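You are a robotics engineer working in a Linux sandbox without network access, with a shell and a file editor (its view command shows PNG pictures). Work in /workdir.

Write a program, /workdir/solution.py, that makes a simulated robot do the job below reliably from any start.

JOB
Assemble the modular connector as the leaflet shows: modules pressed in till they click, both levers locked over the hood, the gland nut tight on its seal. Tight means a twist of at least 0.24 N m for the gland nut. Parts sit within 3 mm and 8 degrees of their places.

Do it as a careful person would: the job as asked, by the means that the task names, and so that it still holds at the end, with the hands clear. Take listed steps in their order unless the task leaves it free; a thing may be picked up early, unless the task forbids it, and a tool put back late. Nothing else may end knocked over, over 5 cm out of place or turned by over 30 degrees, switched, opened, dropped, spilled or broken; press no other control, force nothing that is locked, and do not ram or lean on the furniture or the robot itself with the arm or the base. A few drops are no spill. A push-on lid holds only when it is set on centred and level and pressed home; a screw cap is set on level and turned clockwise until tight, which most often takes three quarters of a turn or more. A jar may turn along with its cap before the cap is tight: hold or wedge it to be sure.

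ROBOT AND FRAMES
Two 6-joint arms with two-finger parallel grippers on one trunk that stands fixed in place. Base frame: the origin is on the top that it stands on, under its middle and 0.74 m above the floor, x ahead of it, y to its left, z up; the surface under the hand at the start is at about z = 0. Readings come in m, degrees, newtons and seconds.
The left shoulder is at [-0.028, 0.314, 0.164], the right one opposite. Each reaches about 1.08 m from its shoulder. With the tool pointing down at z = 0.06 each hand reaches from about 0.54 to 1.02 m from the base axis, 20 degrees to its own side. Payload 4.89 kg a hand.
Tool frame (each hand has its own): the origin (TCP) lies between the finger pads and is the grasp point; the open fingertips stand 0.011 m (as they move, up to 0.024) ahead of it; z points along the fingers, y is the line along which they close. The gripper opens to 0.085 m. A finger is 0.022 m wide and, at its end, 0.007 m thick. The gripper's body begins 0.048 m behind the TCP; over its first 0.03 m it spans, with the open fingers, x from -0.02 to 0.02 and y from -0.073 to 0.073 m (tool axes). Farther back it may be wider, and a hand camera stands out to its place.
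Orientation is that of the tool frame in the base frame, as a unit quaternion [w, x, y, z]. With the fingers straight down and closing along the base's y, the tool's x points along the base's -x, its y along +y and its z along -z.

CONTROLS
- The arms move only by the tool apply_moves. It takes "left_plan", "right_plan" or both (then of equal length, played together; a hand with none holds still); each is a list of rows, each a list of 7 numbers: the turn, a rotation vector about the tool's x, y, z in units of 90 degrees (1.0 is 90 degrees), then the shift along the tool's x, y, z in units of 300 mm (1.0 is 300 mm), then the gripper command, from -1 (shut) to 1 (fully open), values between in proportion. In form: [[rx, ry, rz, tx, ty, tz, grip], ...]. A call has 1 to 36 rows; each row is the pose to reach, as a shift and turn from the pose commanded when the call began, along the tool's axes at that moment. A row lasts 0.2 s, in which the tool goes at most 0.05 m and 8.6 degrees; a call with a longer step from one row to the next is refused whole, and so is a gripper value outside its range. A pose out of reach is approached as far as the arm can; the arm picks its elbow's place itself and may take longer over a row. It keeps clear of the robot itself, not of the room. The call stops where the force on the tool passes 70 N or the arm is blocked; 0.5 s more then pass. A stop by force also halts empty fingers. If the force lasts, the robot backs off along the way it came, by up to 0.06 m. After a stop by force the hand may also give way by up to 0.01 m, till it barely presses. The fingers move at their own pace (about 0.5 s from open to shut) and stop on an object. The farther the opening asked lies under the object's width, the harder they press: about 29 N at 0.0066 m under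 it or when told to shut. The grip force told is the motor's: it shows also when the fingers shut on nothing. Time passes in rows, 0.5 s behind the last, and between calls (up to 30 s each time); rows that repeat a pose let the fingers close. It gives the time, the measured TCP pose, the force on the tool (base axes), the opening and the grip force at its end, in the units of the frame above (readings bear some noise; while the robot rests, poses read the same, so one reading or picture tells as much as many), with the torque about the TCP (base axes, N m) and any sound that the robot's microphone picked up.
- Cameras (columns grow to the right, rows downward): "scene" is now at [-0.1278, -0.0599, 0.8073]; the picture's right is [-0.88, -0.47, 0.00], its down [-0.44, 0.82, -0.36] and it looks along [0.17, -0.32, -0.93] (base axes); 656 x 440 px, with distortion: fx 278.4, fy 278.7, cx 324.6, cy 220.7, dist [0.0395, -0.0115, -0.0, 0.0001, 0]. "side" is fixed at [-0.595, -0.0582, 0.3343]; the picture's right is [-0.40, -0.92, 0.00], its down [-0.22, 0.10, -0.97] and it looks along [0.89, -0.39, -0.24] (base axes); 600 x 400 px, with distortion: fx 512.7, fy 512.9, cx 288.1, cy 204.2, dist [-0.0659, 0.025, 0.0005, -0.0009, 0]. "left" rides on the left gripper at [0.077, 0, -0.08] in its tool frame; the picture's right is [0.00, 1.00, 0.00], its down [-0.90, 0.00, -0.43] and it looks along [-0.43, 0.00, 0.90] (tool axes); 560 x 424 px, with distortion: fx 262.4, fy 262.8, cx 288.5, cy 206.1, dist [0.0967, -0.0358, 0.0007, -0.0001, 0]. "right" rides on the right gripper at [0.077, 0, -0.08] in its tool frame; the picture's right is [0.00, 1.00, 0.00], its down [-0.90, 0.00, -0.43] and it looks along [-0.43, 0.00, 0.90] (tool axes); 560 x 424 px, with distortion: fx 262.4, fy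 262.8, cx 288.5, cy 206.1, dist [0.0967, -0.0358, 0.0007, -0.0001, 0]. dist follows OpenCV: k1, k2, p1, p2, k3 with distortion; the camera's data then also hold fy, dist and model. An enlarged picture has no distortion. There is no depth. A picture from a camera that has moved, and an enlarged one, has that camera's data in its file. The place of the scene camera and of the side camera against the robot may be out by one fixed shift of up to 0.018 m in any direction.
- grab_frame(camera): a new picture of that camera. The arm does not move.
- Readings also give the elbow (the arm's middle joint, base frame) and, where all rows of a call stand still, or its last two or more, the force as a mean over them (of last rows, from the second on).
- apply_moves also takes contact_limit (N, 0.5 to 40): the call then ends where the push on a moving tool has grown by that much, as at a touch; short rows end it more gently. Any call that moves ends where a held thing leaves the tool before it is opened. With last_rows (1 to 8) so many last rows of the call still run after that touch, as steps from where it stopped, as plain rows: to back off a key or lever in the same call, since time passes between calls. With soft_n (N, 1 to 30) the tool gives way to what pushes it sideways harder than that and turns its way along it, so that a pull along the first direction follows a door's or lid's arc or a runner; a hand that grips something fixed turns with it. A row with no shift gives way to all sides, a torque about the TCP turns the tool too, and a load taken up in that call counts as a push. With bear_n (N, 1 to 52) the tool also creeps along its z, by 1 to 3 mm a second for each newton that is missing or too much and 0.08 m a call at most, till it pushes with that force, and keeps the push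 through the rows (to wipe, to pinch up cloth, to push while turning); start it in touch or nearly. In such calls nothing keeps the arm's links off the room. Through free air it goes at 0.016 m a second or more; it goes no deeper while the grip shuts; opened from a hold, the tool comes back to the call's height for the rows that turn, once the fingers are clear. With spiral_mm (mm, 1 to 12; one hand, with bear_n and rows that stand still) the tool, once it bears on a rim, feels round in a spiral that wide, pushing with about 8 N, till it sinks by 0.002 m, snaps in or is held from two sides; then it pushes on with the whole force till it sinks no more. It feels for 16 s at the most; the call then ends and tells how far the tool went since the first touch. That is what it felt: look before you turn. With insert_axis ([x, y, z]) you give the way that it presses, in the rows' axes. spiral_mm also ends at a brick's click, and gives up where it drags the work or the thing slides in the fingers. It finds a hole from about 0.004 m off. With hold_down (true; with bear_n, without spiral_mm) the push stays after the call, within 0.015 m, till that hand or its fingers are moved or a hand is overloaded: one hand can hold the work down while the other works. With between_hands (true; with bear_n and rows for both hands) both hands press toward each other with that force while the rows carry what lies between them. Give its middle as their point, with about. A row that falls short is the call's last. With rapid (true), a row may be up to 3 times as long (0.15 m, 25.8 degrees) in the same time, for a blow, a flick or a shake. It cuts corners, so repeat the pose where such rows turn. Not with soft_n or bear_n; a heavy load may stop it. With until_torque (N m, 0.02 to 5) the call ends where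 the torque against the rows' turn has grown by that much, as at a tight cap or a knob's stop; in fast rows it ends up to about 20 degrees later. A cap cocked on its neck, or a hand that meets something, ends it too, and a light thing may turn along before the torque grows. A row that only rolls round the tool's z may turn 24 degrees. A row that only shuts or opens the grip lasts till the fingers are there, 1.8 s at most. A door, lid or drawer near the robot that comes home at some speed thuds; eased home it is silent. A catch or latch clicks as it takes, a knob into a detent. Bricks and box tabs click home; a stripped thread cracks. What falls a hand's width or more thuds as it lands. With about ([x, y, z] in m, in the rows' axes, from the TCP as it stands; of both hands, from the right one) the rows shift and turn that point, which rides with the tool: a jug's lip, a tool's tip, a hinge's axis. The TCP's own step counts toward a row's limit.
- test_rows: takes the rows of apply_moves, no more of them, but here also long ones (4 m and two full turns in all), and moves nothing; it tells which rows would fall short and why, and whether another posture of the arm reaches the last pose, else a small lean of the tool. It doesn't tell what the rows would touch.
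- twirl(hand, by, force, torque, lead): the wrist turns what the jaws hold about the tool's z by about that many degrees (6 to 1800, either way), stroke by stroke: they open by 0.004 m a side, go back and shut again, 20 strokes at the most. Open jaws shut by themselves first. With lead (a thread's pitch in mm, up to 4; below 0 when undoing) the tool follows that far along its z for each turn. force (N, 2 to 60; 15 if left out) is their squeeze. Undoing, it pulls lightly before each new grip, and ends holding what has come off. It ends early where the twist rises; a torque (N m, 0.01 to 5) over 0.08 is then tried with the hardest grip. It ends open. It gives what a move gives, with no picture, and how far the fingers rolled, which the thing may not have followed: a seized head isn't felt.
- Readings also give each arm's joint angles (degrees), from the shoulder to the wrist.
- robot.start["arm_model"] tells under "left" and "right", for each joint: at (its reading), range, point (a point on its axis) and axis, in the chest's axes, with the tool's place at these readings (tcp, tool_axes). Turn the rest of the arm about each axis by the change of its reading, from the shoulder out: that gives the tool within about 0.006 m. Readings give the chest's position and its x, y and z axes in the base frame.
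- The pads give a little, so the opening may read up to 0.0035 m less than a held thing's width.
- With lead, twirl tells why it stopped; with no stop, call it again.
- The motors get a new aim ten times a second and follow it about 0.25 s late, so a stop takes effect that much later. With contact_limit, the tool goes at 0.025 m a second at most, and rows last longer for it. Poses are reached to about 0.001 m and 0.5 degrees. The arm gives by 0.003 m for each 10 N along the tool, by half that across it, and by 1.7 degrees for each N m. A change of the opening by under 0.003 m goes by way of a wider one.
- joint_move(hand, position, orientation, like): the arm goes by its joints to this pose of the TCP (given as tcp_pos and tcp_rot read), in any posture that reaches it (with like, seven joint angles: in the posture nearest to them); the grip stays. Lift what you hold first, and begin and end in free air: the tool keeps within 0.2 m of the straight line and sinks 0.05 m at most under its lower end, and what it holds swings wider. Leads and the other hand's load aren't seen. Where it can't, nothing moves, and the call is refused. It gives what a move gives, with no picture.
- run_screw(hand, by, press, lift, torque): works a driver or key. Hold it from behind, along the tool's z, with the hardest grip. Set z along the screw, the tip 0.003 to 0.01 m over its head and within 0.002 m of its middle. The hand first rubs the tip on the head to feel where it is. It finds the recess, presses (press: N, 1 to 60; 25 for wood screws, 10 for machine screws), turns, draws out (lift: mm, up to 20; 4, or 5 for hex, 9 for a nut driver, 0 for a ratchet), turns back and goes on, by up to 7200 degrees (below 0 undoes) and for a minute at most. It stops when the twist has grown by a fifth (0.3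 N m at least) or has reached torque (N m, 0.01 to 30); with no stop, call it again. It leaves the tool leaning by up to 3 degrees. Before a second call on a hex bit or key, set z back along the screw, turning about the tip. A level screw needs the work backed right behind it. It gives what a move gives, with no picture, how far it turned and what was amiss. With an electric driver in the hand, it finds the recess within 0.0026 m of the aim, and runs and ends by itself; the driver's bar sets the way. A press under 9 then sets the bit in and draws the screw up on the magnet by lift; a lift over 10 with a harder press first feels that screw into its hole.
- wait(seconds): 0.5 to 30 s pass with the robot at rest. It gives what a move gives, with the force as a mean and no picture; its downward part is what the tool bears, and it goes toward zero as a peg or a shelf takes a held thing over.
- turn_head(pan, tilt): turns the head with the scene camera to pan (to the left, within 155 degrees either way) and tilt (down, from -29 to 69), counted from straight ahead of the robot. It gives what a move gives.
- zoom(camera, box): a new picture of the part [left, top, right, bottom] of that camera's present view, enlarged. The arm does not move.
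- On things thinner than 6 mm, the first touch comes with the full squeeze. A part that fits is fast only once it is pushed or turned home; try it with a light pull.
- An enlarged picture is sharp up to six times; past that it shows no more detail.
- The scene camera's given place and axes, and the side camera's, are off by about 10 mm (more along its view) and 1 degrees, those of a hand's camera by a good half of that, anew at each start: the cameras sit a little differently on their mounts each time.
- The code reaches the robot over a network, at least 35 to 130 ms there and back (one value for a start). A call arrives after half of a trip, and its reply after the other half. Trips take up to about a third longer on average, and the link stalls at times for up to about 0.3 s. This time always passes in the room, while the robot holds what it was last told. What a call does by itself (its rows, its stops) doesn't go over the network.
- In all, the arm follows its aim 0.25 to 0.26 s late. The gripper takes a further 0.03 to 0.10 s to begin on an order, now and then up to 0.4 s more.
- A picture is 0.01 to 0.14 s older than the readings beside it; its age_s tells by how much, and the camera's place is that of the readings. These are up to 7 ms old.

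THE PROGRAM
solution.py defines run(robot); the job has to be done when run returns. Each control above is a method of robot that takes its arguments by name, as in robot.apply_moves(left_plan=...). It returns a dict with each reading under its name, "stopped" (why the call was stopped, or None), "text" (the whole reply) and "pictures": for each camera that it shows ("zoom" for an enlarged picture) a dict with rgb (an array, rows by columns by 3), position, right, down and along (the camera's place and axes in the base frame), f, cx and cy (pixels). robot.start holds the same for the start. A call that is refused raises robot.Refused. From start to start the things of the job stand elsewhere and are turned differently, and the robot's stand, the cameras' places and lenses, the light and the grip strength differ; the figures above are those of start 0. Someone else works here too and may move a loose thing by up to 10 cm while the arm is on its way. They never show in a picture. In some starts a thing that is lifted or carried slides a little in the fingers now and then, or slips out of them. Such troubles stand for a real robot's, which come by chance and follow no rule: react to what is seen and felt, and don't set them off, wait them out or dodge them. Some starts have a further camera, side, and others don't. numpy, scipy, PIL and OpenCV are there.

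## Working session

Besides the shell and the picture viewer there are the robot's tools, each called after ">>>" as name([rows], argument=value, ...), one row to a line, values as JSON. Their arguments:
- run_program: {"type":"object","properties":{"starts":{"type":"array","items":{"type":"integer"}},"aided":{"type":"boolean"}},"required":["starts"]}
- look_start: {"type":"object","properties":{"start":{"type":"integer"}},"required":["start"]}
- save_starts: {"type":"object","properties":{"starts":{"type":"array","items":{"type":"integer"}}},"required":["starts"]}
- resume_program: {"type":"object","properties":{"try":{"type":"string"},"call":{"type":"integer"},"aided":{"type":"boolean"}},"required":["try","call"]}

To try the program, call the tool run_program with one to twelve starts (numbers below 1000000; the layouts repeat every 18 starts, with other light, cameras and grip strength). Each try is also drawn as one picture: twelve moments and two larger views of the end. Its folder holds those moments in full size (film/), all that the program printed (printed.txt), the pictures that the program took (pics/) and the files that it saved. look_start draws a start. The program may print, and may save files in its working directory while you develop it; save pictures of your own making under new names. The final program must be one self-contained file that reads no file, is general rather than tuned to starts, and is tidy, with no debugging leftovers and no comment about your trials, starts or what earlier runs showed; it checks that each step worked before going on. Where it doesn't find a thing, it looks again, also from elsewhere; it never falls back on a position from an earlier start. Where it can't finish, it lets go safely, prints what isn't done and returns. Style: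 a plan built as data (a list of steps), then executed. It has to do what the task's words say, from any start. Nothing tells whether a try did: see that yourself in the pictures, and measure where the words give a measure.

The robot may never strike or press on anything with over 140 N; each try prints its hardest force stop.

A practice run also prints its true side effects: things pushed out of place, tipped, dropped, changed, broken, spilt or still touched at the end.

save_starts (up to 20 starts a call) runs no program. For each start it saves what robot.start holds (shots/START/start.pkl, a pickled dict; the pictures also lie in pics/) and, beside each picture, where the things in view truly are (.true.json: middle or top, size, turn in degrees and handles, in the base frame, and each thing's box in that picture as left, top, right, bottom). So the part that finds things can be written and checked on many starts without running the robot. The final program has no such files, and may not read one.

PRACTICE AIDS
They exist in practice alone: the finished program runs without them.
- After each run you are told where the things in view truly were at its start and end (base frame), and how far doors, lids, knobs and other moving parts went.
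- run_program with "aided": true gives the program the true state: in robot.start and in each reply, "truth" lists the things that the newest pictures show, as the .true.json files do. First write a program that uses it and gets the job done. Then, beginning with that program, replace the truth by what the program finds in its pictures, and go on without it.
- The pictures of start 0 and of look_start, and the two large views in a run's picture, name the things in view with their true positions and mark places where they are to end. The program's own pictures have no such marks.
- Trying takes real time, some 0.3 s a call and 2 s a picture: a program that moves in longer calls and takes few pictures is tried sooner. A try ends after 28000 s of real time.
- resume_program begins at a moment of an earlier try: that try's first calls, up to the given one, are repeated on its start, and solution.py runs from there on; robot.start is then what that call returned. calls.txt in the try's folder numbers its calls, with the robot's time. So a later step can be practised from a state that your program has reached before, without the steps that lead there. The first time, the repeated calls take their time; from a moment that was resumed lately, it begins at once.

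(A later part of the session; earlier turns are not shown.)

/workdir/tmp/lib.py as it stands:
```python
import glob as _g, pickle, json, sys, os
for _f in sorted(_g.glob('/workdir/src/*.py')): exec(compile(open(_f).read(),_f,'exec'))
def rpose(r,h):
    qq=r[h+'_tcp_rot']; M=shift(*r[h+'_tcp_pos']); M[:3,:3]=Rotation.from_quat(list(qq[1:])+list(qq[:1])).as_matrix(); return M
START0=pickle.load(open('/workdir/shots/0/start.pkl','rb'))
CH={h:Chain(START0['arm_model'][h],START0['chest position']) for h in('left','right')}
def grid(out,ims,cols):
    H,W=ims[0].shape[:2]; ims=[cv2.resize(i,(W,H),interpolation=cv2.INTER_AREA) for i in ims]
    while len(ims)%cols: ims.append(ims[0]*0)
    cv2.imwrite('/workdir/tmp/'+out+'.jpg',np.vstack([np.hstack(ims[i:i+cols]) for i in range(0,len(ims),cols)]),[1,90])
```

View /workdir/tmp/a.jpg

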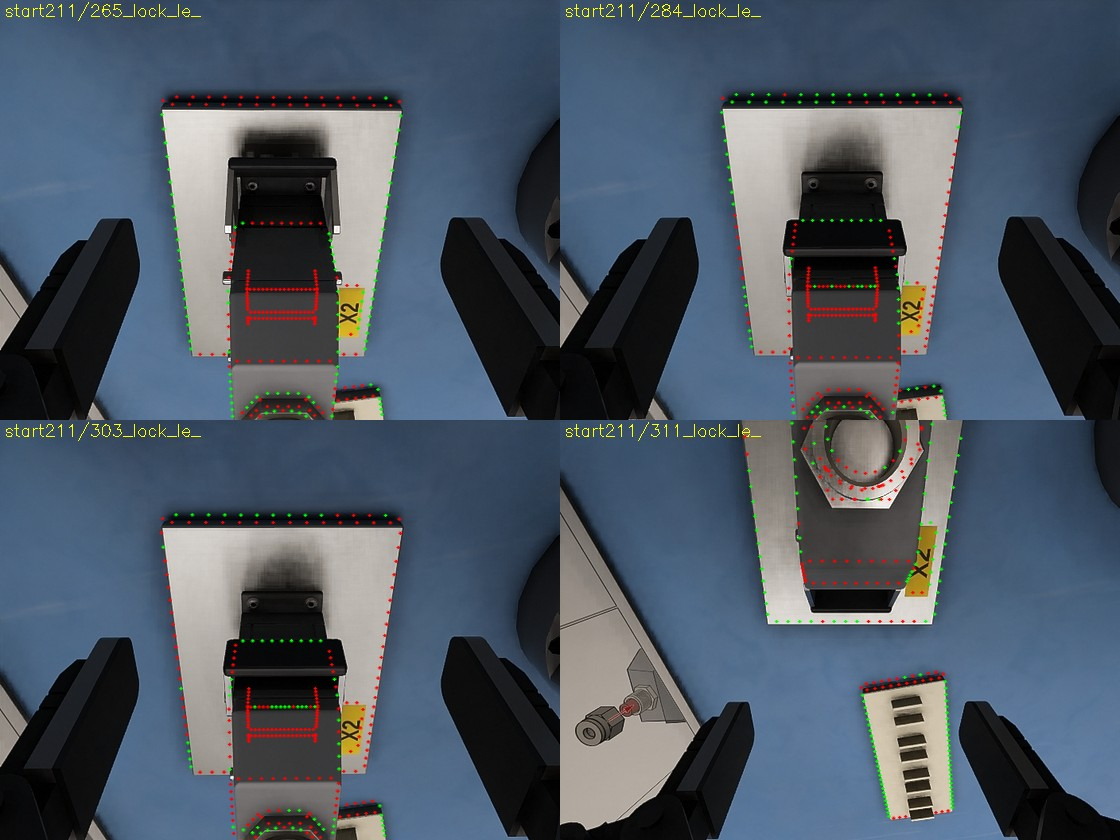

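```bash
cd /workdir; cat src/40_vision.py src/50_looking.py
```

```text
# ---------------------------------------------------------------- pictures, and fitting shapes to them

HAND_MOUNT = shift(0.077, 0, -0.08) @ turn(Y, -25.466) @ turn(Z, 90)
ON_TABLE = np.array([30, 30, 0, 0, 0, 30])      # how far a fit may move a pose, as in nudge
NEAR_TABLE = np.array([30, 30, 20, 1, 1, 30])
IN_FINGERS = np.array([2, 1, 1, 0, 2, 0.1])
ANYHOW = np.array([30, 30, 30, 30, 30, 30])


def ramp(values, low, high):
    return np.clip((values - low) / (high - low), 0, 1)


def pixels_of(image, places, layers=...):
    """The image's nearest pixel at each place."""
    columns = np.rint(places[..., 0]).clip(0, image.shape[1] - 1).astype(int)
    return image[np.rint(places[..., 1]).clip(0, image.shape[0] - 1).astype(int), columns, layers]


class Camera:
    def __init__(self, name, picture):
        self.name, self.f = name, picture["f"]
        self.centre, self.size = np.array([picture["cx"], picture["cy"]]), np.array(picture["rgb"].shape[1::-1])
        self.error, self.calibrated = np.zeros(6), False     # the nudge by which it sits off its nominal pose
        self.spread = np.repeat([12, 1] if name == "scene" else [6, 1], 3)
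        self.table_hue = np.array([-0.29, 0.22], np.float32)

    def box(self, point, zoom):
        """The part of the picture to enlarge so as to see a point, given in the camera's frame."""
        half = self.size / 2 / zoom
        middle = np.clip(self.centre + self.f * point[:2] / point[2], half, self.size - half)
        return np.r_[middle - half, middle + half].round(1).tolist()


class View:
    """A picture without distortion, and where it was taken from."""

    def __init__(self, camera, picture, nominal_pose, robot_outlines):
        self.camera, self.nominal_pose, self.robot_outlines = camera, nominal_pose, robot_outlines
        self.rgb, self.f, self.centre = picture["rgb"], picture["f"], np.array([picture["cx"], picture["cy"]]) - 0.5
        smooth = cv2.GaussianBlur(self.rgb.astype(np.float32), (0, 0), 0.9)
        self.light = smooth.max(2)
        self.slope = self.strongest_slope(16 * np.sqrt(smooth))
        self.tints = self.colour_maps(np.log(smooth + 8))
        self.cover = np.full(self.light.shape, 9, np.float32)     # the depth of what is known to be in the way
        self.taken = np.zeros(self.light.shape, np.uint8)         # where other things account for a colour

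    @staticmethod
    def strongest_slope(image):
        slopes = np.stack([cv2.Scharr(image, -1, 1, 0), cv2.Scharr(image, -1, 0, 1)], -1) / 32
        return np.take_along_axis(slopes, (slopes ** 2).sum(-1).argmax(2)[..., None, None], 2)[:, :, 0]

    @cached_property
    def edge_distances(self):
        """For each of eight directions, how far each pixel is from an edge that faces that way."""
        dx, dy = np.moveaxis(self.slope * 100, -1, 0).astype(np.int16)
        edges, directions = cv2.Canny(dx, dy, 110, 180, L2gradient=True) > 0, np.arctan2(dy, dx) * 8 / np.pi
        return np.dstack([cv2.distanceTransform(np.uint8(~edges | (abs((directions - k + 4) % 8 - 4) > 0.9)),
                                                cv2.DIST_L2, 3) for k in range(8)])

    def colour_maps(self, logs):
        """How well each pixel has each colour; the table's blue serves as the white balance."""
        hues = logs[..., [0, 2]] - logs[..., [1]]
        for spread in (0.18, 0.1, 0.06):
            table = hues[::4, ::4][norm(hues[::4, ::4] - self.camera.table_hue) < spread]
            if len(table) > self.light.size / 100:
                self.camera.table_hue = np.median(table, 0).clip([-0.42, 0.12], [-0.17, 0.36]).astype(np.float32)
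        red, blue = np.moveaxis(hues - self.camera.table_hue, -1, 0)
        warmth, purple = red - blue, red + blue
        span = float(self.camera.table_hue[1] - self.camera.table_hue[0])
        tints = {"blue": ramp(blue, 0.06, 0.14),
                 "green": ramp(purple, -0.3, -0.6) * ramp(red, 0.15, 0.0),
                 "red": ramp(purple, 0.3, 0.6) * ramp(red, 0.4, 0.6),
                 "orange": ramp(blue, -0.42, -0.58) * ramp(red, 0.5, 0.62),
                 "yellow": ramp(blue, -0.55, -0.8) * ramp(red, 0.68, 0.56) * ramp(red, 0.1, 0.2),
                 "table": ramp(np.hypot(red, blue), 0.16, 0.1)}
        vivid = np.maximum(ramp(abs(purple), 0.25, 0.4), ramp(warmth - span, 0.4, 0.6))
        return dict(tints, grey=ramp(warmth / span, 0.2, 0.5) * (1 - vivid))

    @property
    def pose(self):
        return self.nominal_pose @ nudge(self.camera.error)

    def project(self, points):
        """Pixel places of points in the camera's frame."""
        return points[..., :2] / np.maximum(points[..., 2:], 0.01) * self.f + self.centre

    def shows(self, points):
        places = self.project(points)
        inside = (places[..., 0] > 2) & (places[..., 0] < self.light.shape[1] - 3)
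        inside &= (places[..., 1] > 2) & (places[..., 1] < self.light.shape[0] - 3)
        return inside & (pixels_of(self.cover, places) > points[..., 2])

    def paint(self, mask, outlines, margin, value=None):
        """Fill in the silhouettes of convex sets of points, with a value or else with their depth."""
        to_camera = inv(self.pose)
        for points in sorted((carry(to_camera, points) for points in outlines), key=lambda p: -p[:, 2].mean()):
            ahead, behind = points[points[:, 2] > 0.03], points[points[:, 2] <= 0.03, None]
            cuts = behind + (ahead - behind) * (0.03 - behind[..., 2:]) / (ahead - behind)[..., 2:]
            if len(ahead):
                depth = float(ahead[:, 2].mean())
                hull = cv2.convexHull(self.project(np.vstack([ahead, *cuts])).round().astype(np.int32))
                cv2.fillConvexPoly(mask, hull, value or depth)
                cv2.polylines(mask, [hull], True, value or depth, int(2 * margin * self.f / depth) + 1)

    def share(self, points, colour, counted=True, anywhere=False):
        """The share of the points in sight that have the colour, and the share that is in sight."""
        places = self.project(points)
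        seen = self.shows(points) & counted & ((pixels_of(self.taken, places) == 0) | anywhere)
        tint = pixels_of(self.tints[colour], places)
        total = np.broadcast_to(counted, seen.shape).sum(-1)
        return (tint * seen).sum(-1) / seen.sum(-1).clip(1), seen.sum(-1) / total.clip(1)


def core_share(view, thing, poses, colour):
    """How much of the thing shows that colour at each pose, and how much of it is in sight."""
    counted = thing.shape.mirrors is None or poses[..., 2, :3] @ thing.shape.mirrors.T > 0.6
    return view.share(carry(inv(view.pose) @ poses, thing.shape.core), colour, counted, bool(thing.shape.grips))


def colour_score(view, thing, poses, margin):
    """How well a patch of the thing's colour fills its silhouette, and no more, at each pose."""
    shape, seen_as = thing.shape, inv(view.pose) @ poses
    score, in_sight = core_share(view, thing, poses, thing.colour)
    if len(shape.label):
        score *= 0.7 + 0.3 * view.share(carry(seen_as, shape.label), "yellow")[0]
    score *= ramp(in_sight, 0.2, 0.6)
    hopeful, spill = score > 0.55, np.ones(len(poses))
    points, outward, on_outline, _ = shape.hull_edges.seen_from(inv(seen_as[hopeful])[:, None, :3, 3])
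    around, in_sight = view.share(carry(seen_as[hopeful], points + margin * outward), thing.colour, on_outline)
    spill[hopeful] = 1 - (1 - around) * ramp(in_sight, 0, 0.6)
    return score - 0.6 * spill


def outline_score(view, thing, poses, tolerance):
    """How near the thing's edges come to edges in the picture that run the same way, at each pose."""
    edges, seen_as = thing.shape.rough_edges, inv(view.pose) @ poses
    points, _, on_outline, on_crease = edges.seen_from(inv(seen_as)[:, None, :3, 3])
    points, ahead = carry(seen_as, points), carry(seen_as, points + MM * edges.along)
    places = view.project(points)
    directions = np.rint(np.arctan2(*np.moveaxis((view.project(ahead) - places) * [1, -1], -1, 0)) * 8 / np.pi)
    distances = pixels_of(view.edge_distances, places, directions.astype(int) % 8) * points[..., 2] / view.f
    facing = on_outline | on_crease
    seen = view.shows(points) & facing
    return (ramp(distances, tolerance, 0) * seen).sum(-1) / np.maximum(seen.sum(-1), 0.6 * facing.sum(-1))


def rough_scores(score, views, thing, poses, tolerance):
    return np.concatenate([np.mean([score(view, thing, batch, tolerance) for view in views], 0)
                           for batch in np.array_split(poses, len(poses) // 300 + 1)])


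@dataclass
class Match:
    """Points on a shape's edges, and the edges in a picture that go with them."""
    view: View
    points: np.ndarray
    places: np.ndarray
    normals: np.ndarray
    weights: np.ndarray
    misses: np.ndarray
    marked: np.ndarray


def match_edges(view, thing, pose, reach):
    """For each edge point in sight, the best edge in the picture within reach across it."""
    shape, seen_as = thing.shape, inv(view.pose) @ pose
    eye = inv(seen_as)[:3, 3]
    points, outward, on_outline, on_crease = shape.edges.seen_from(eye)
    kept = np.flatnonzero((on_outline | on_crease) & view.shows(carry(seen_as, points)))
    for body in shape.solids + shape.clutter:
        kept = kept[~body.hides(points[kept], eye)]
    if len(kept) < 12:
        return None
    points = points[kept]
    places, ahead, outside = view.project(carry(seen_as, points + MM * np.stack(
        [0 * points, shape.edges.along[kept], outward[kept]])))
    normals = unit(ahead - places)[:, ::-1] * [1, -1]
    normals *= np.where((normals * (outside - places)).sum(1) < 0, -1, 1)[:, None]
    reach = max(reach * view.f / norm(eye - shape.centre), 2)
    steps = np.linspace(-reach, reach, 2 * int(reach * 1.5) + 3)
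    lines = places[:, None] + normals[:, None] * steps[:, None]
    slopes = cv2.remap(view.slope, lines.astype(np.float32), None, cv2.INTER_CUBIC)
    across = abs((slopes * normals[:, None]).sum(-1))
    merit = ramp(across, 0.8, 2) * across / (across + 3) * ramp(across / (norm(slopes) + 1e-6), 0.8, 0.93)
    merit *= view.shows(np.dstack([(lines - view.centre) / view.f, np.ones(merit.shape)])
                        * carry(seen_as, points)[:, None, 2:])
    merit[:, 1:-1] *= (across[:, 1:-1] >= across[:, 2:]) & (across[:, 1:-1] > across[:, :-2])
    inner, outer = (pixels_of(view.tints[thing.colour], lines + side * normals[:, None]) for side in (-2.5, 2.5))
    liking = merit * (1 + 1.5 * on_outline[kept, None] * (inner - outer).clip(0)) * np.exp(-(steps / reach) ** 2)
    rows, best = np.arange(len(kept)), liking[:, 1:-1].argmax(1) + 1
    before, peak, after = (across[rows, best + k] for k in (-1, 0, 1))
    between = (0.5 * (after - before) / np.maximum(2 * peak - before - after, 1e-6)).clip(-0.5, 0.5)
    misses = steps[best] + between * (steps[1] - steps[0])
    return Match(view, points, places + normals * misses[:, None], normals, merit[rows, best], misses,
                 shape.edges.marked[kept])


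def fit(views, thing, pose, freedom, reach=0.004, axes=None, first_poses=None):
    """Move a pose until the thing's edges lie on those in the pictures.

    With a first pose for each view, the camera's mounting error is fitted along with it.
    """
    camera = views[0].camera
    frame = shift(*carry(pose, thing.shape.centre[None])[0]) if axes is None else axes
    spread = np.r_[freedom, camera.spread * bool(first_poses)]
    state, local = np.r_[np.zeros(6), camera.error], inv(frame) @ pose
    for k, reach in enumerate(np.geomspace(reach, MM, 5 + int(reach / 0.005))):
        poses = first_poses if first_poses and k == 0 else [pose] * len(views)
        matches = [m for v, p in zip(views, poses) if (m := match_edges(v, thing, p, reach))]
        for _ in range(4 if first_poses else 2) if matches else ():
            probes = state + 0.01 * np.eye(13, 12, -1)
            misses = np.hstack([
                ((m.view.project(carry(inv(m.view.nominal_pose @ nudge(probes[:, 6:])) @ frame @ nudge(probes[:, :6])
                                       @ local, m.points)) - m.places) * m.normals).sum(-1) for m in matches])
            weights = np.concatenate([m.weights for m in matches])
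            scale = max(0.5, 1.5 * np.median(np.r_[abs(misses[0])[weights > 0], 0]))
            weights = weights / (scale ** 2 + misses[0] ** 2)
            jacobian = (misses[1:] - misses[0]) / 0.01 * spread[:, None]
            pull = jacobian * weights @ misses[0] + state / np.where(spread > 0, spread, np.inf)
            state = state - spread * np.linalg.solve(jacobian * weights @ jacobian.T + np.eye(12), pull)
        pose, camera.error = frame @ nudge(state[:6]) @ local, state[6:]
    return pose


def edge_score(view, thing, pose, marks_only=False):
    """The share of the thing's edges in sight that the picture bears out."""
    match = match_edges(view, thing, pose, 0.001)
    if match is None:
        return 0.0
    tolerance = max(1.2, 0.0006 * view.f / gap(view.pose, pose)[0])
    borne_out = (ramp(match.weights, 0, 0.25) * (abs(match.misses) < tolerance))[match.marked | (not marks_only)]
    return borne_out.sum() / max(len(borne_out), 8)


def quality(views, thing, pose):
    """How well the views bear out a pose. In front of things of the same colour only edges tell much."""
    scores = []
    for view in views:
        core = carry(inv(view.pose) @ pose, thing.shape.core)
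        mingled = pixels_of(view.taken, view.project(core)).mean()
        colour = colour_score(view, thing, pose[None], 0.003)[0].clip(0, 1 - 0.7 * mingled)
        scores.append(0.6 * edge_score(view, thing, pose) * ramp(view.shows(core).mean(), -0.5, 0.7) + 0.4 * colour)
    return np.mean(scores)


def places_around(middle, distance, step):
    """A grid of points on the table's level."""
    offsets = np.arange(-(distance // step), distance // step + 1) * step
    grid = np.stack(np.meshgrid(offsets, offsets, 0), -1).reshape(-1, 3)
    return middle * (X + Y) + grid[norm(grid) <= distance]


def poses_near(thing, distance):
    """The thing's pose, shifted about on the table."""
    return shift(*places_around(0 * X, distance, thing.shape.step).T) @ thing.pose


def resting_poses(view, thing, places, leaning=False):
    """The ways in which a thing can rest, or else lean, at those of the places where the view shows its colour."""
    shape, poses, dice = thing.shape, [], np.random.default_rng(0)
    rests = turn(Rotation.random(60, random_state=0).as_rotvec(degrees=True)) if leaning else shape.rests
    for rest in rests:
        rest = shape.laid(rest @ shift(*-shape.centre))
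        middle = carry(rest, shape.core).mean(0) * (1 if shape.mirrors is None else 2)
        probes = places[:, None] + middle + shape.radius * ring(300, 0, sides=5)
        spots = places[view.share(carry(inv(view.pose), probes), thing.colour, anywhere=places[:, 2:] > 0)[0] > 0.35]
        span = 360 / (tilt_of(shape.twins) < 1).sum() if abs(rest[2, 2]) > 0.99 else 360
        yaws = np.linspace(0, span, int(np.ceil(np.radians(span) * shape.radius / shape.step / 1.5)), endpoint=False)
        spot, yaw = np.divmod(dice.permutation(len(spots) * len(yaws))[:400 if leaning else 40000], len(yaws))
        poses.append(shift(*spots[spot].T) @ (turn(Z, yaws) @ rest)[yaw])
    poses = np.concatenate(poses)
    facing_the_robot = (poses[:, :2, 1] * poses[:, :2, 3]).sum(1) > 0
    return poses[facing_the_robot] if shape is LEAFLET else poses


def shaken_into_place(views, thing, poses, freedom):
    """Let each of these rough poses climb to a better one by random steps. Returns them, the best first."""
    dice, centre = np.random.default_rng(0), shift(*thing.shape.centre)
    for size in (1, 0.8, 0.6, 0.4):
        steps = dice.normal(0, size * np.minimum(freedom, [2, 2, 2, 8, 8, 8]), (10, len(poses), 6))
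        middles = shift(*(poses @ centre)[:, :3, 3].T)
        trials = np.concatenate([poses, *(middles @ nudge(steps) @ inv(middles) @ poses)])
        scores = (rough_scores(outline_score, views, thing, trials, 0.0035 * size ** 0.5)
                  + 0.5 * rough_scores(colour_score, views, thing, trials, 0.003)).reshape(-1, len(poses))
        poses = trials[scores.argmax(0) * len(poses) + np.arange(len(poses))][np.argsort(-scores.max(0))]
        poses = poses[:len(poses) * 2 // 3 + 1]
    return poses


def likeliest(views, thing, poses, freedom=ON_TABLE, count=8):
    """Fit the most promising of many rough poses. Returns the best fit's quality and pose."""
    shape, fits, reach = thing.shape, [(0.0, None)], 1.3 * thing.shape.step
    scores = rough_scores(colour_score, views, thing, poses, shape.step)
    hopeful = np.argsort(-scores)[:(scores > max(0.15, scores.max(initial=0) - 0.55)).sum()]
    poses = poses[hopeful]
    if shape.grips and len(poses):
        scores = 0.5 * scores[hopeful] + rough_scores(outline_score, views, thing, poses, 0.004)
        poses, reach = shaken_into_place(views, thing, poses[np.argsort(-scores)[:200]], freedom), 0.002
    while len(poses) and len(fits) <= count:
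        pose = fit(views, thing, poses[0], freedom, reach)
        fits.append((quality(views, thing, pose), pose))
        alike = np.min([abs(poses - poses[0] @ twin)[:, :3, :3].max((1, 2)) for twin in shape.twins], 0) < 0.35
        poses = poses[~alike | (norm((poses - poses[0])[:, :3, 3]) > 2 * reach)]
    return max(fits, key=lambda found: found[0])


# ---------------------------------------------------------------- looking for things

POLE = solid(ring(19, 100), ring(19, 700) - 0.122 * X)     # the mast as far up as the head's camera sees it


def robot_outlines(cell):
    """The robot as convex sets of points."""
    outlines = [body.corners for body in MAST[:2] + [POLE]]
    for arm in cell.arms:
        outlines.append(np.vstack([ring(77, 0), ring(62, 230)]) + arm.chain.base * [1, 1, 0])
        for centres, radii in arm.chain.links(arm.stance):
            outlines += [centre + 1.2 * radius * BEVELS for centre, radius in zip(centres, radii)]
        for side in arm.pose @ HALF_TURNS @ shift(0, arm.width / 2, fingertip(arm.width)):
            outlines += [carry(side, slab(-11, 11, 0, 7.5, 0, -37.5)),
                         carry(side, np.vstack([slab(-11, 11, 7, 14, -20), slab(-19, 19, 2, 31, -42, -65)]))]
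    return outlines


def mask_for(cell, view, thing):
    """Keep the robot and the other things out of what the view is asked about this thing."""
    margin = 0.0012 if view.camera.calibrated and view.camera is not cell.camera else 0.003
    others = [(other, body.corners) for other in cell.things.values() if other is not thing and other.pose is not None
              for body in other.solids()]
    view.cover[:], view.taken[:] = 9, 0
    if thing.colour == "grey" and thing.shape.grips:     # the floor is grey too
        view.paint(view.taken, [cell.table.corners * (X + Y)], 0, 1)
        view.taken ^= 1
    tall = [points for _, points in others if np.ptp(points[:, 2]) > 0.012]
    view.paint(view.cover, view.robot_outlines + tall, margin)
    view.paint(view.cover, [carry(arm.pose @ inv(arm.hold), arm.load.shape.corners)
                            for arm in cell.arms if arm.load not in (None, thing)], 0.003)
    alike = [points for other, points in others if other.colour == thing.colour]
    view.paint(view.taken, alike + [foot.corners for foot in cell.feet if thing.colour == "grey"], margin, 1)
    return view


def hand_view(cell, arm, middle, radius):
    """A picture from the hand's camera, enlarged to hold a ball of that radius."""
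    point = carry(inv(arm.pose @ HAND_MOUNT @ nudge(arm.camera.error)), middle[None])[0]
    zoom = np.clip(arm.camera.size[1] / 2 / (arm.camera.f * radius / point[2]), 1, 5)
    picture = cell.robot.zoom(camera=arm.name, box=arm.camera.box(point, zoom))["pictures"]["zoom"]
    return View(arm.camera, picture, arm.pose @ HAND_MOUNT, robot_outlines(cell))


def scene_view(cell):
    """The whole bench from the head's camera, pieced together from enlarged pictures."""
    cell.call("turn_head", pan=0, tilt=69)
    camera, zoom = cell.camera, 2.6
    low, high = camera.centre - camera.f * np.array([0.92, 0.52]), camera.centre + camera.f * np.array([0.92, 0.7])
    low, high = np.maximum(low, 0), np.minimum(high, camera.size)
    tile = camera.size * ((high - low) / camera.size).max() * 0.52
    f, centre, size = camera.f * zoom, (camera.centre - low - 5) * zoom, ((high - low - 10) * zoom).astype(int)
    total, weight = 0, 1e-6
    for corner in itertools.product(*zip(low, high - tile)):
        box = np.r_[corner, corner + tile].round(1).tolist()
        picture = cell.robot.zoom(camera="scene", box=box)["pictures"]["zoom"]
        scale = f / picture["f"]
        warp = np.c_[scale * np.eye(2), centre - 0.5 - scale * np.array([picture["cx"] - 0.5, picture["cy"] - 0.5])]
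        fade = np.outer(*(np.bartlett(n + 2)[1:-1] for n in picture["rgb"].shape[:2]))
        total = total + cv2.warpAffine(picture["rgb"] * fade[..., None], warp, tuple(size))
        weight = weight + cv2.warpAffine(fade, warp, tuple(size))[..., None]
    pose = shift(*picture["position"]) @ turn(rotvec(np.c_[picture["right"], picture["down"], picture["along"]]))
    return View(camera, dict(rgb=total / weight, f=f, cx=centre[0], cy=centre[1]), pose, robot_outlines(cell))


def viewpoints(cell, arm, middle, radius, ignore=(), earlier=(), slant=25, side=0 * X, off_centre=0.0):
    """Tool poses with a clear sight of a place, the best first: unlike the earlier views, or from a given side."""
    nearest = 0.17 + 0.6 * radius
    yaws, leans, backs = (grid.ravel() for grid in np.meshgrid(np.arange(0, 360, 20), [3, 25, 45], [0, 0.07, 0.18]))
    eyes = shift(*middle) @ turn(Z, yaws) @ turn(X, 180 - leans) @ shift(off_centre, 0, -nearest - backs)
    tools = eyes @ inv(HAND_MOUNT)
    stances = arm.chain.stance(tools)
    usable = arm.can_swing(stances) & (arm.room(stances, OPEN, travelling=True) > LEEWAY)
    eyes, tools, stances = eyes[usable], tools[usable], stances[usable]
    if not len(tools):
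        return tools
    shares = np.linspace(0.1, 0.9, 12)
    cone = middle + shares[:, None] * (eyes[:, None, :3, 3] - middle), min(radius, 0.03) * (1 - shares)
    sight = np.min([clearance(cell.solids(ignore) + MAST, *cone), spacing(*cone, *joined(arm.chain.links(stances)[:4])),
                    spacing(*cone, *joined(arm.other.chain.links(arm.other.stance)))], 0)
    costs = arm.effort(tools) + abs(leans[usable] - slant) / 20 + 3 * backs[usable] + 150 * (0.003 - sight).clip(0)
    costs += 6 * eyes[:, :3, 2] @ side
    for view in earlier:
        costs += 1.5 * ramp(gap(view.pose, eyes)[1], 100, 0) + ramp(eyes[:, :3, 2] @ view.pose[:3, 2], 0.8, 1)
    return tools[np.argsort(costs)]


def look_at(cell, arm, middle, radius, **wishes):
    """Take a picture of a place; None if the arm can't get there."""
    arm.other.park()
    for tool in viewpoints(cell, arm, middle, radius, **wishes)[:6]:
        if arm.can_travel(tool):
            arm.opening = OPEN
            arm.travel(tool)
            return hand_view(cell, arm, middle, radius)
    return None
```

```bash
cd /workdir; cat tmp/vis.py; cat build.sh; cat dev/*debug* 2>/dev/null | head -150; ls dev
```

```text
import lib,time
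from lib import *
import glob
np.set_printoptions(suppress=True,precision=2,linewidth=170)
class R0:
    def __init__(s): s.start=START0
def tpose(t):
    if t['tilt'] > 45: return shift(*t['centre']) @ turn(Z, t['yaw']) @ turn(Y, 90) @ shift(z=-0.021)
    return shift(*t['centre'][:2], t['foot_top_z'][0]) @ turn(Z, t['yaw'])
def newcell(): return Cell(R0())
def load(cell,f,state=False):
    d=pickle.load(open(f[:-4]+'.pkl','rb')); cell.readings.update(d['read'])
    cam={'scene':cell.camera,'left':cell.arms[0].camera,'right':cell.arms[1].camera}[d['cam']]
    if state:
        cam.error=d['error']; cam.table_hue=d['hue']
        for n,x in d['things'].items(): t=cell.things[n]; t.pose,t.doubt,t.fitted=x
        for a,(n,h) in zip(cell.arms,d['loads']): a.load,a.hold=(cell.things[n] if n else None),h
    N=d['nominal']
    if d['cam']!='scene':
        a=cell.arms[d['cam']=='right']; mode=os.environ.get('MODE','read')
        if mode=='read': N=a.pose@HAND_MOUNT
        if mode=='mix':
            T=N@inv(HAND_MOUNT); T[:3,3]=a.pose[:3,3]; N=T@HAND_MOUNT
    v=View(cam,dict(rgb=cv2.imread(f[:-4]+'.png')[:,:,::-1],f=d['f'],cx=d['cx'],cy=d['cy']),N,robot_outlines(cell))
    v.truth=d['truth']; v.tag=f.split('/')[-2][4:]+'/'+os.path.basename(f)[:-4]; v.d=d
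    return v
def canvas(v,s=1):
    im=cv2.resize(np.ascontiguousarray(v.rgb[:,:,::-1]).astype(np.uint8),None,fx=s,fy=s,interpolation=cv2.INTER_CUBIC)
    cv2.putText(im,v.tag,(4,16),0,0.55,(0,255,255),1); return im
def draw(im,v,thing,pose,s=1,col=None,reach=0.001):
    m=match_edges(v,thing,pose,reach)
    if m is None: return im
    for p,w,e in zip(v.project(carry(inv(v.pose)@pose,m.points)),m.weights,m.misses):
        cv2.circle(im,tuple((((p+.5)*s-.5)*16).astype(int)),16,col or ((0,255,0) if w>0.1 and abs(e)<1.2 else (0,0,255)),-1,cv2.LINE_AA,4)
    return im
def err(thing,pose,t):
    P=tpose(t); c=carry(pose,thing.shape.centre[None])[0]
    return np.r_[(c[:2]-t['centre'][:2])*1e3, min(gap(P@tw,pose)[1] for tw in thing.shape.twins)]
def files(run,pat=''): return sorted(glob.glob(f'/workdir/runs/{run}/[0-9]*{pat}*.png'))
def calibrated(r):
    c=newcell(); h=c.housing
    vs=[load(c,f) for f in files(r,'housing')]; h.pose=tpose(vs[0].truth['housing'])
    for arm in c.arms:
        W=[mask_for(c,v,h) for v in vs if v.camera is arm.camera]
        firsts=[likeliest([v],h,poses_near(h,0.03),np.array([30,30,30,2,2,30]),2)[1] for v in W]
        h.pose=fit(W,h,h.pose,np.array([30,30,0,0,0,0.01]),0.003,first_poses=firsts)
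    c.hv=vs
    return c
def recal(r):
    f=f'/workdir/tmp/cal_{r}.pkl'
    if not os.path.exists(f):
        c=newcell(); h=c.housing; vs=[load(c,x) for x in files(r,'calibra')]; P=tpose(vs[0].truth['housing']); out={}
        for arm in c.arms:
            h.pose=P; W=[mask_for(c,v,h) for v in vs if v.camera is arm.camera]
            firsts=[likeliest([v],h,poses_near(h,0.03),NEAR_TABLE,2)[1] for v in W]
            out['P']=fit(W,h,P,np.array([30,30,0,0,0,0.02]),0.003,first_poses=firsts); out[arm.name]=arm.camera.error
        pickle.dump(out,open(f,'wb'))
    return pickle.load(open(f,'rb'))
def state(f):
    c=newcell(); v=load(c,f,True); r=f.split('/')[-2]
    if r.startswith('016') and v.camera.name!='scene': v.camera.error=recal(r)[v.camera.name]
    v.camera.calibrated=True
    return c,v
cd /workdir; cat src/*.py dev/dev.py dev/${1:-full}.py > solution.py; python3 -m py_compile solution.py
basic.py
collect.py
cramp.py
cramp1.py
dev.py
drops.py
drops_only.py
e1.py
e2.py
e3.py
e4.py
e5.py
e5b.py
e6.py
e7.py
full.py
gather.py
meas.py
t1.py
```

```bash
cd /workdir; cat dev/dev.py dev/full.py; cat src/60_handling.py
```

```text
import sys, pickle, time, traceback
sys.stdout = open('log.txt', 'w', buffering=1)
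np.set_printoptions(suppress=True, precision=3, linewidth=170)
NAMES = {'connector housing':'housing','connector hood':'hood','gland seal':'seal','gland nut':'nut','grey power module':'grey module','orange signal module':'orange module','green data module':'green module','blue air module':'blue module','leaflet':'leaflet','module board':'board'}
class Spy:
    def __init__(s, r):
        s.r, s.start, s.Refused, s.truth, s.n, s.t0, s.last = r, r.start, r.Refused, {}, 0, time.time(), dict(r.start); s.note(r.start)
    def note(s, rep):
        for t in rep.get('truth') or []: s.truth[NAMES.get(t['name'], t['name'])] = t
    def __getattr__(s, k):
        def f(**a):
            if time.time() - s.t0 > 2700: raise RuntimeError('dev cap on time')
            rep = getattr(s.r, k)(**a); s.n += 1; s.note(rep); s.last.update(rep)
            o = {k: v for k, v in a.items() if 'plan' not in k}
            if k == 'test_rows' and 'short' in rep['text']: print('   #', s.n, 'TEST', rep['text'][:200])
            if k == 'apply_moves' and (o or rep['stopped'] or rep.get('heard')):
                h = 'left' if 'left_plan' in a else 'right'
                print('   #', s.n, h[0], o, rep[h+'_tcp_pos'], 'F', rep[h+'_contact_force'], 'M', rep[h+'_moment'], 'w', rep[h+'_grip_width'], rep[h+'_finger_force'], (rep['stopped'] or '')[:45], rep.get('heard') or '')
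            return rep
        return f
def true_pose(t):
    if t['tilt'] > 45: return shift(*t['centre']) @ turn(Z, t['yaw']) @ turn(Y, 90) @ shift(z=-0.021)
    return shift(*t['centre'][:2], t['foot_top_z'][0]) @ turn(Z, t['yaw'])
def dump(cell, v, tag):
    n = '%03d_%s' % (cell.robot.n, tag.replace(' module', '')); v.tag = n
    cv2.imwrite(n + '.png', np.rint(v.rgb[:, :, ::-1]).astype(np.uint8))
    pickle.dump(dict(cam=v.camera.name, nominal=v.nominal_pose, f=v.f, cx=v.centre[0]+.5, cy=v.centre[1]+.5, truth=dict(cell.robot.truth), error=v.camera.error, hue=v.camera.table_hue,
        things={n: (t.pose, t.doubt, t.fitted) for n, t in cell.things.items()}, loads=[(a.load and a.load.name, a.hold) for a in cell.arms],
        read={k: x for k, x in cell.readings.items() if k not in ('pictures', 'text', 'truth')}), open(n + '.pkl', 'wb'))

def f1(a): return '[' + ' '.join('%.1f' % x for x in np.ravel(a)) + ']'
def terr(cell, t, pose=None):
    k = cell.robot.truth.get(t.name); pose = t.pose if pose is None else pose
    if pose is None: return 'NONE true %s' % (k and (k['centre'], k['tilt']),)
    c = carry(pose, t.shape.centre[None])[0]
    if k is None: return 'at %s tilt %.0f yaw %.0f' % (f1(c * 1e3), tilt_of(pose), yaw_of(pose))
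    return 'err %s z %.0f tilt %.1f/%s yaw %.1f/%.0f' % (f1((c - k['centre']) * 1e3), c[2] * 1e3, tilt_of(pose), k['tilt'], yaw_of(pose), k['yaw'])
_hv, _sv, _in, _cf, _cl, _su, _pk, _sd, _run, _pp, _cs = hand_view, scene_view, inspect, confirm, check_load, survey, pick, set_down, run, put_in_place, check_seated
def hand_view(cell, *a):
    v = _hv(cell, *a); f = sys._getframe(1)
    if f.f_code.co_name in ('look_at', 'glance'): f = f.f_back
    if f.f_code.co_name == '<genexpr>': f = f.f_back
    t = f.f_locals.get('part') or f.f_locals.get('thing') or f.f_locals.get('housing')
    dump(cell, v, f.f_code.co_name[:7].strip('_') + '_' + (t.name if t else '')); return v
def scene_view(cell):
    v = _sv(cell); dump(cell, v, 'scene')
    if cell.housing.pose is not None:
        for t in cell.missing:
            if k := cell.robot.truth.get(t.name): print('  LOST', t.name, 'in housing frame', f1(carry(inv(cell.housing.pose), np.array([k['centre']])) * 1e3), 'tilt', k['tilt'])
    return v
def inspect(cell, part):
    SCORES.clear(); _in(cell, part); print('  inspect', cell.robot.n, part.name, SCORES, terr(cell, part))
SCORES, _me = [], measure
def measure(*a):
    r = _me(*a); SCORES.append(round(float(r[0]), 2)); return r
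def confirm(cell, view, t):
    old = t.pose; _cf(cell, view, t); print('  confirm', cell.robot.n, t.name, f1((t.pose - old)[:2, 3] * 1e3), '%.2f' % edge_score(view, t, t.pose), terr(cell, t))
def check_load(cell, arm):
    old = arm.hold; r = _cl(cell, arm); d = inv(arm.hold) @ old
    print('  load', cell.robot.n, arm.load.name, r, f1((inv(arm.hold) - inv(old))[:3, 3] * 1e3), 'lean %.1f' % rotvec(d)[1], terr(cell, arm.load, arm.pose @ inv(arm.hold))); return r
def pick(cell, part, take):
    print('  pick', cell.robot.n, part.name, take.arm.name, 'tilt', round(180 - tilt_of(take.tool(part.pose))), 'room', round(take.room, 3), 'w', take.grip.width, 'open', round(take.opening, 3)); _pk(cell, part, take)
_le = look_elsewhere
def look_elsewhere(cell, *unseen):
    cell.looks = getattr(cell, 'looks', 0) + 1
    if cell.looks > 30: raise RuntimeError('dev cap on looks: ' + str([t.name for t in cell.missing]))
    return _le(cell, *unseen)
def tracer(frame, event, arg):
    if event == 'return' and (names := WATCH.get(frame.f_code.co_name)):
        try: print('  =', frame.f_code.co_name, f1(eval(names, globals(), dict(frame.f_locals))))
        except Exception: pass
WATCH = {'push_home': 'proud*1e3', 'lock_lever': 'left*1e3, arm.stance[3:5].max()', 'fit_nut': 'back, forth, turned, twist*100', 'check_seated': 'gap(pose, part.pose)[0]*1e3, edge_score(view, part, pose)*100', 'put_in_place': '(arm.pose - tool)[:3, 3]*1e3'}
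def run(robot):
    spy = Spy(robot); M = sys.monitoring; M.use_tool_id(3, 'w')
    M.register_callback(3, M.events.PY_RETURN, lambda code, off, val: tracer(sys._getframe(1), 'return', val))
    for f in (push_home, lock_lever, fit_nut, _cs, _pp): M.set_local_events(3, f.__code__, M.events.PY_RETURN)
    try: _run(spy)
    except Exception: traceback.print_exc(file=sys.stdout)
    print('real', round(time.time() - spy.t0), 'cpu', round(time.process_time()), 'MB', __import__('resource').getrusage(0).ru_maxrss // 1024)
    sys.__stdout__.write([l for l in open('log.txt') if l.startswith(('done', 'real'))][-2:][0])
    sys.__stdout__.write(''.join(l for l in open('log.txt') if l.startswith(('setback', 'real', 'Trace', 'Runtime'))).replace('setback: the ', '').replace(' out of the fingers', '').replace(' module', '').replace('\n', '; ')[:400])
_hu = Arm.held_up
def held_up(s, reason):
    L = sys._getframe(1).f_locals
    print('  HELD', s.cell.robot.n, reason[:20], 'w', s.width, 'stance', f1(s.stance * [1, 100, 100, 1, 1, 1]), s.reading('joint angles'))
    if 'last' in L:
        print('     want', f1(s.chain.stance(L['last']) * [1, 100, 100, 1, 1, 1]), 'from', f1(s.chain.stance(L['poses'][0]) * [1, 100, 100, 1, 1, 1]), L['count'], s.cell.readings['text'][:300].replace('\n', ' '))
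        pickle.dump((L['poses'], L['count'], s.name, {k: x for k, x in s.cell.readings.items() if k != 'pictures'}), open('held%d.pkl' % s.cell.robot.n, 'wb'))
    return _hu(s, reason)
Arm.held_up = held_up
_so = Arm.set_opening
def set_opening(s, opening):
    _so(s, opening)
    if opening == 0 and sys._getframe(1).f_code.co_name == 'pick': print('   shut', s.cell.robot.n, s.width, s.force)
Arm.set_opening = set_opening


# ---------------------------------------------------------------- taking and moving parts

STEEPEST = 66     # how far from straight down the tool may point to take or leave a part


@dataclass
class Take:
    """One way to pick up a part."""
    cost: float
    arm: Arm
    grip: Grip
    twin: np.ndarray
    hold: np.ndarray
    opening: float
    room: float
    goal: np.ndarray = None     # where the part goes: its seat, or its pose on the table

    def tool(self, part_pose):
        return part_pose @ self.twin @ self.hold


def crowding(room):
    return np.clip(1 - room / 0.025, 0, 1)


def slant_of(tools):
    return 180 - tilt_of(tools)


def over_the_table(tools, width):
    """Whether the tool points well down, closes about level, and keeps the pinching fingers off the table."""
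    fingers, askew = finger_spheres(width), abs(tools[..., 2, 1])
    lowest = (carry(tools, fingers[:, :3])[..., 2] - fingers[:, 3]).min(-1)
    return (slant_of(tools) < STEEPEST) & (askew < askew.min() + 0.15) & (lowest > 0.002)


def takes(arm, part, pose, grip, holds, flaws=(0,)):
    """The ways in which the arm can get these holds of a part at that pose."""
    twins = part.shape.twins
    tools = (pose @ twins)[:, None] @ holds
    pairs = np.argwhere(over_the_table(tools, grip.width))
    tools = tools[tuple(pairs.T)]
    found = []
    for margin, cost in ((0.024, 0), (0.011, 0.6)) if len(pairs) else ():
        room = arm.room_for(tools, grip.width + margin, [part])
        costs = cost + crowding(room) + (slant_of(tools) / 60) ** 2 + arm.effort(tools)
        found += [Take(costs[k] + flaws[j], arm, grip, twins[i], holds[j], grip.width + margin, room[k])
                  for k, (i, j) in enumerate(pairs) if room[k] > 0]
    return found


def direct_takes(cell, part, pose):
    """The ways to bring a part from that pose straight to its seat, the best first."""
    grip = part.shape.grips[0]
    flips = HALF_TURNS if len(part.seats) == 1 else HALF_TURNS[:1]
    found = []
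    for arm, hold in itertools.product(cell.arms, shift(x=part.aside) @ flips @ grip.hold()):
        tools = cell.housing.pose @ part.seats @ hold
        room = arm.room_for(tools, grip.width + 0.016, cell.assembly + [part])
        room[arm.chain.stance(tools)[:, 1] < 0.28] = -1
        if room.max() > 0:
            for take in takes(arm, part, pose, grip, hold[None]):
                take.cost += 2 * crowding(room.max())
                take.goal, take.room = part.seats[room.argmax()], min(take.room, room.max() + 0.012)
                found.append(take)
    return sorted(found, key=lambda take: take.cost)


def rest_for(shape, hold):
    """The most upright way to rest in which a hold can leave a part, if there is one."""
    for poses in (rest @ shape.twins for rest in shape.rests):
        slants = slant_of(poses @ hold) + 180 * (abs((poses @ hold)[:, 2, 1]) > 0.2)
        if slants.min() < STEEPEST:
            return shape.laid(poses[slants.argmin()])
    return None


@cache
def sound_holds(shape):
    """For each grip, and each lean about the line between the fingers: the holds that bite well, and their flaws."""
    sheet = np.array([(x, 0, z) for x in range(-30, 31) for z in range(-30, 31)]) * MM
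    offsets = shift(*np.array([(x, 0, z) for x in range(-6, 7) for z in range(-4, 9)]).T * 0.0015)
    found = []
    for rank, grip in enumerate(shape.grips):
        under, over = (carry(grip.frame, sheet + (grip.width / 2 + y * MM) * Y) for y in (-0.3, 0.6))
        face = under[(clearance(shape.solids, under[:, None]) < 0) & (clearance(shape.solids, over[:, None]) > 0)]
        tip = np.array([0, grip.width / 2, fingertip(grip.width), 0])
        hand = np.vstack([LINK_SPHERES[4] + [0, 0, 0, 0.005], finger_spheres(grip.width + 0.011),
                          *[beads([-12.5, 1, z], [12.5, 1, z], 0, 9) + tip for z in range(1, -30, -3)]])
        for lean in range(-180, 180, 10):
            if (rest := rest_for(shape, grip.hold(lean))) is None:
                continue
            holds = grip.hold(lean) @ offsets
            x, _, z = np.moveaxis(carry(inv(holds), face) - tip[:3], -1, 0)
            bite = np.array([norm(face[pad].std(0)) if pad.any() else 0 for pad in (abs(x) < 0.01) & (z < -0.001)])
            flaws = 0.3 * rank + 400 * (0.0055 - bite).clip(0) + 20 * norm(offsets[:, :3, 3])
            sound = ((bite > 0.002) & over_the_table(rest @ holds, grip.width)
                     & (clearance(shape.solids + shape.clutter, carry(holds, hand[:, :3]), hand[:, 3]) > 0))
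            if order := [k for k in np.argsort(flaws) if sound[k]]:
                found.append((grip, holds[order], flaws[order]))
    return found


def leaning_takes(cell, part, pose, upright_only=False):
    """The best way to pick up a part for each arm, grip and lean."""
    for grip, holds, flaws in sound_holds(part.shape):
        usable = np.flatnonzero(over_the_table((pose @ part.shape.twins)[:, None] @ holds, grip.width).any(0))
        if len(usable) and not (upright_only and slant_of(holds[0]) > 55):
            few = usable[np.unique(np.geomspace(1, len(usable), 6).round().astype(int) - 1)]
            for arm in cell.arms:
                yield from sorted(takes(arm, part, pose, grip, holds[few], flaws[few]), key=lambda take: take.cost)[:1]


def free_spots(cell, part, slanting):
    """Clear places on the table, the handiest first; for a slanting tool, near by and far from all tall things."""
    spots = table_places(cell, 0.015, margin=0.07) + 0.005 * Z
    feet = [foot.at(shift(), 0.035) for foot in cell.feet]
    room = clearance(cell.solids([part]) + feet, spots[:, None], norm(part.shape.corners[:, :2]).max())
    air = clearance(cell.things["leaflet"].solids() + feet, spots[:, None], 0.2)
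    costs = 0.5 * norm(spots - cell.housing.centre) - 8 * room
    costs += norm(spots - part.whereabouts) - 3 * air if slanting else norm(spots - 0.25 * X)
    spots, costs = spots[room > 0.015], costs[room > 0.015]
    while len(spots):
        spot = spots[costs.argmin()]
        yield shift(*spot[:2])
        away = norm(spots - spot)
        spots, costs = spots[away > 0.05], (costs + 0.1 * ramp(away, 0.25, 0))[away > 0.05]


def places_for(cell, part, take, rest):
    """Poses on the table in which a take can leave the part, the handiest first."""
    for spot in itertools.islice(free_spots(cell, part, slanting=slant_of(take.hold) > 25), 40):
        goals = spot @ turn(Z, np.arange(0, 360, 15)) @ rest
        room = take.arm.room_for(goals @ take.hold, take.opening, [part])
        order = np.argsort(crowding(room) + take.arm.effort(goals @ take.hold))
        yield from goals[order[room[order] > 0.008]][:4 if tilt_of(rest) < 30 else None]


def handy(cell, part, pose):
    """Whether a part can be fitted from that pose or, if it lies, be stood up from it."""
    if tilt_of(pose) < 30:
        return any(take.room > 0.012 for take in direct_takes(cell, part, pose))
    return any(True for take in leaning_takes(cell, part, pose, upright_only=True) if take.room > 0.012
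               for _ in places_for(cell, part, take, shift()))


def moving_take(cell, part, ways):
    """One of the ways to take a part, with a handy place for it, or at least a more upright or a more open one."""
    options, tried = [], set()
    for take in ways:
        if (rest := rest_for(part.shape, take.hold)) is not None:
            cost = take.cost + (slant_of(rest @ take.hold) / 60) ** 2 + tilt_of(rest) / 15
            options += [(cost, take, rest, True)] * int(tilt_of(rest) < 120) + [(cost + 4, take, rest, False)]
    for _, take, rest, choosy in sorted(options, key=lambda option: option[0]):
        if take.arm.load or approachable(take.arm, take.tool(part.pose)):
            goals = places_for(cell, part, take, rest)
            if choosy:
                goals = (goal for goal in untried(goals, tried) if handy(cell, part, goal))
            for take.goal in itertools.islice(goals, 8):
                if approachable(take.arm, take.goal @ take.hold):
                    return take
    return None


def untried(poses, tried):
    for pose in poses:
        if (key := tuple(pose.round(3).flat)) not in tried:
            tried.add(key)
            yield pose


def approachable(arm, *tools):
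    return all(arm.can_travel(way_in(tool)[0]) for tool in tools)


def pick(cell, part, take):
    arm = take.arm
    arm.opening = take.opening
    arm.travel(way_in(take.tool(part.pose))[0])
    confirm(cell, glance(cell, arm, part.centre), part)
    way = way_in(take.tool(part.pose))
    arm.glide(way[1])
    if arm.glide(way[3], way[4], contact_limit=6):
        raise arm.held_up(f"the fingers met something on the way to the {part.name}")
    arm.set_opening(0)
    if arm.width > take.grip.width + 0.002:
        arm.play([arm.aim] * 3)
    if not -0.005 < arm.width - take.grip.width < 0.002:
        arm.set_opening(take.opening)
        raise arm.held_up(f"the fingers did not close squarely on the {part.name}")
    arm.load, arm.hold, part.pose = part, take.hold, None
    arm.rise()


def set_down(cell, part, take):
    arm = take.arm
    arm.travel(way_in(take.goal @ arm.hold)[0])
    if check_load(cell, arm):
        if gap(arm.hold, take.hold)[1] > 12:
            raise Setback(f"the {part.name} has swung round in the fingers")
        view = mask_for(cell, hand_view(cell, arm, take.goal[:3, 3], 0.12), cell.housing)
        bare, in_sight = view.share(carry(inv(view.pose), places_around(take.goal[:3, 3], 0.045, 0.005)), "table")
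        if (1 - bare) * in_sight > 0.1:
            raise arm.held_up(f"the place for the {part.name} is not clear")
    way = way_in(take.goal @ arm.hold)
    arm.glide(way[3], shift(z=-0.003) @ way[4], contact_limit=3)
    pose = arm.pose @ inv(arm.hold)
    arm.release(take.opening - take.grip.width)
    cell.note(part, part.shape.laid(pose), SIGHTED)
    arm.rise()


def locate(cell, part):
    if part.pose is not None:
        inspect(cell, part)
    if part.pose is None:
        raise Setback(f"the {part.name} is not where it was")


def loose_parts_near(cell, place, distance):
    parts = [thing for thing in cell.things.values() if thing.shape.grips and thing.pose is not None
             and thing.fitted is None and norm(thing.centre - place) < thing.shape.radius + distance]
    return sorted(parts, key=lambda part: norm(part.centre - place))


def move(cell, part):
    """Put a part in a better place, or else take away a loose neighbour that is in the way of the fingers."""
    for thing in loose_parts_near(cell, part.centre, part.shape.radius + 0.035):
        if thing is not part:
            locate(cell, thing)
        if take := moving_take(cell, thing, leaning_takes(cell, thing, thing.pose)):
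            pick(cell, thing, take)
            set_down(cell, thing, take)
            return
    raise Setback(f"there is no way to move the {part.name}")


def bring_in_reach(cell, part):
    """Move and stand up a part until it can go straight to its seat; returns that way to take it."""
    for _ in range(6):
        locate(cell, part)
        for take in direct_takes(cell, part, part.pose)[:12]:
            if approachable(take.arm, take.tool(part.pose), cell.housing.pose @ take.goal @ take.hold):
                return take
        move(cell, part)
    raise Setback(f"the {part.name} could not be brought within reach")


def fetch(cell, part, base):
    """Bring a part over its seat on the base. Returns the arm that holds it and the seat's pose."""
    take = bring_in_reach(cell, part)
    arm = take.arm
    pick(cell, part, take)
    arm.travel(way_in(cell.housing.pose @ take.goal @ arm.hold)[0])
    if not check_load(cell, arm) or gap(arm.hold, take.hold)[1] > 12:
        raise Setback(f"the {part.name} has slid in the fingers")
    confirm(cell, glance(cell, arm, base.centre), base)
    return arm, cell.housing.pose @ take.goal
```

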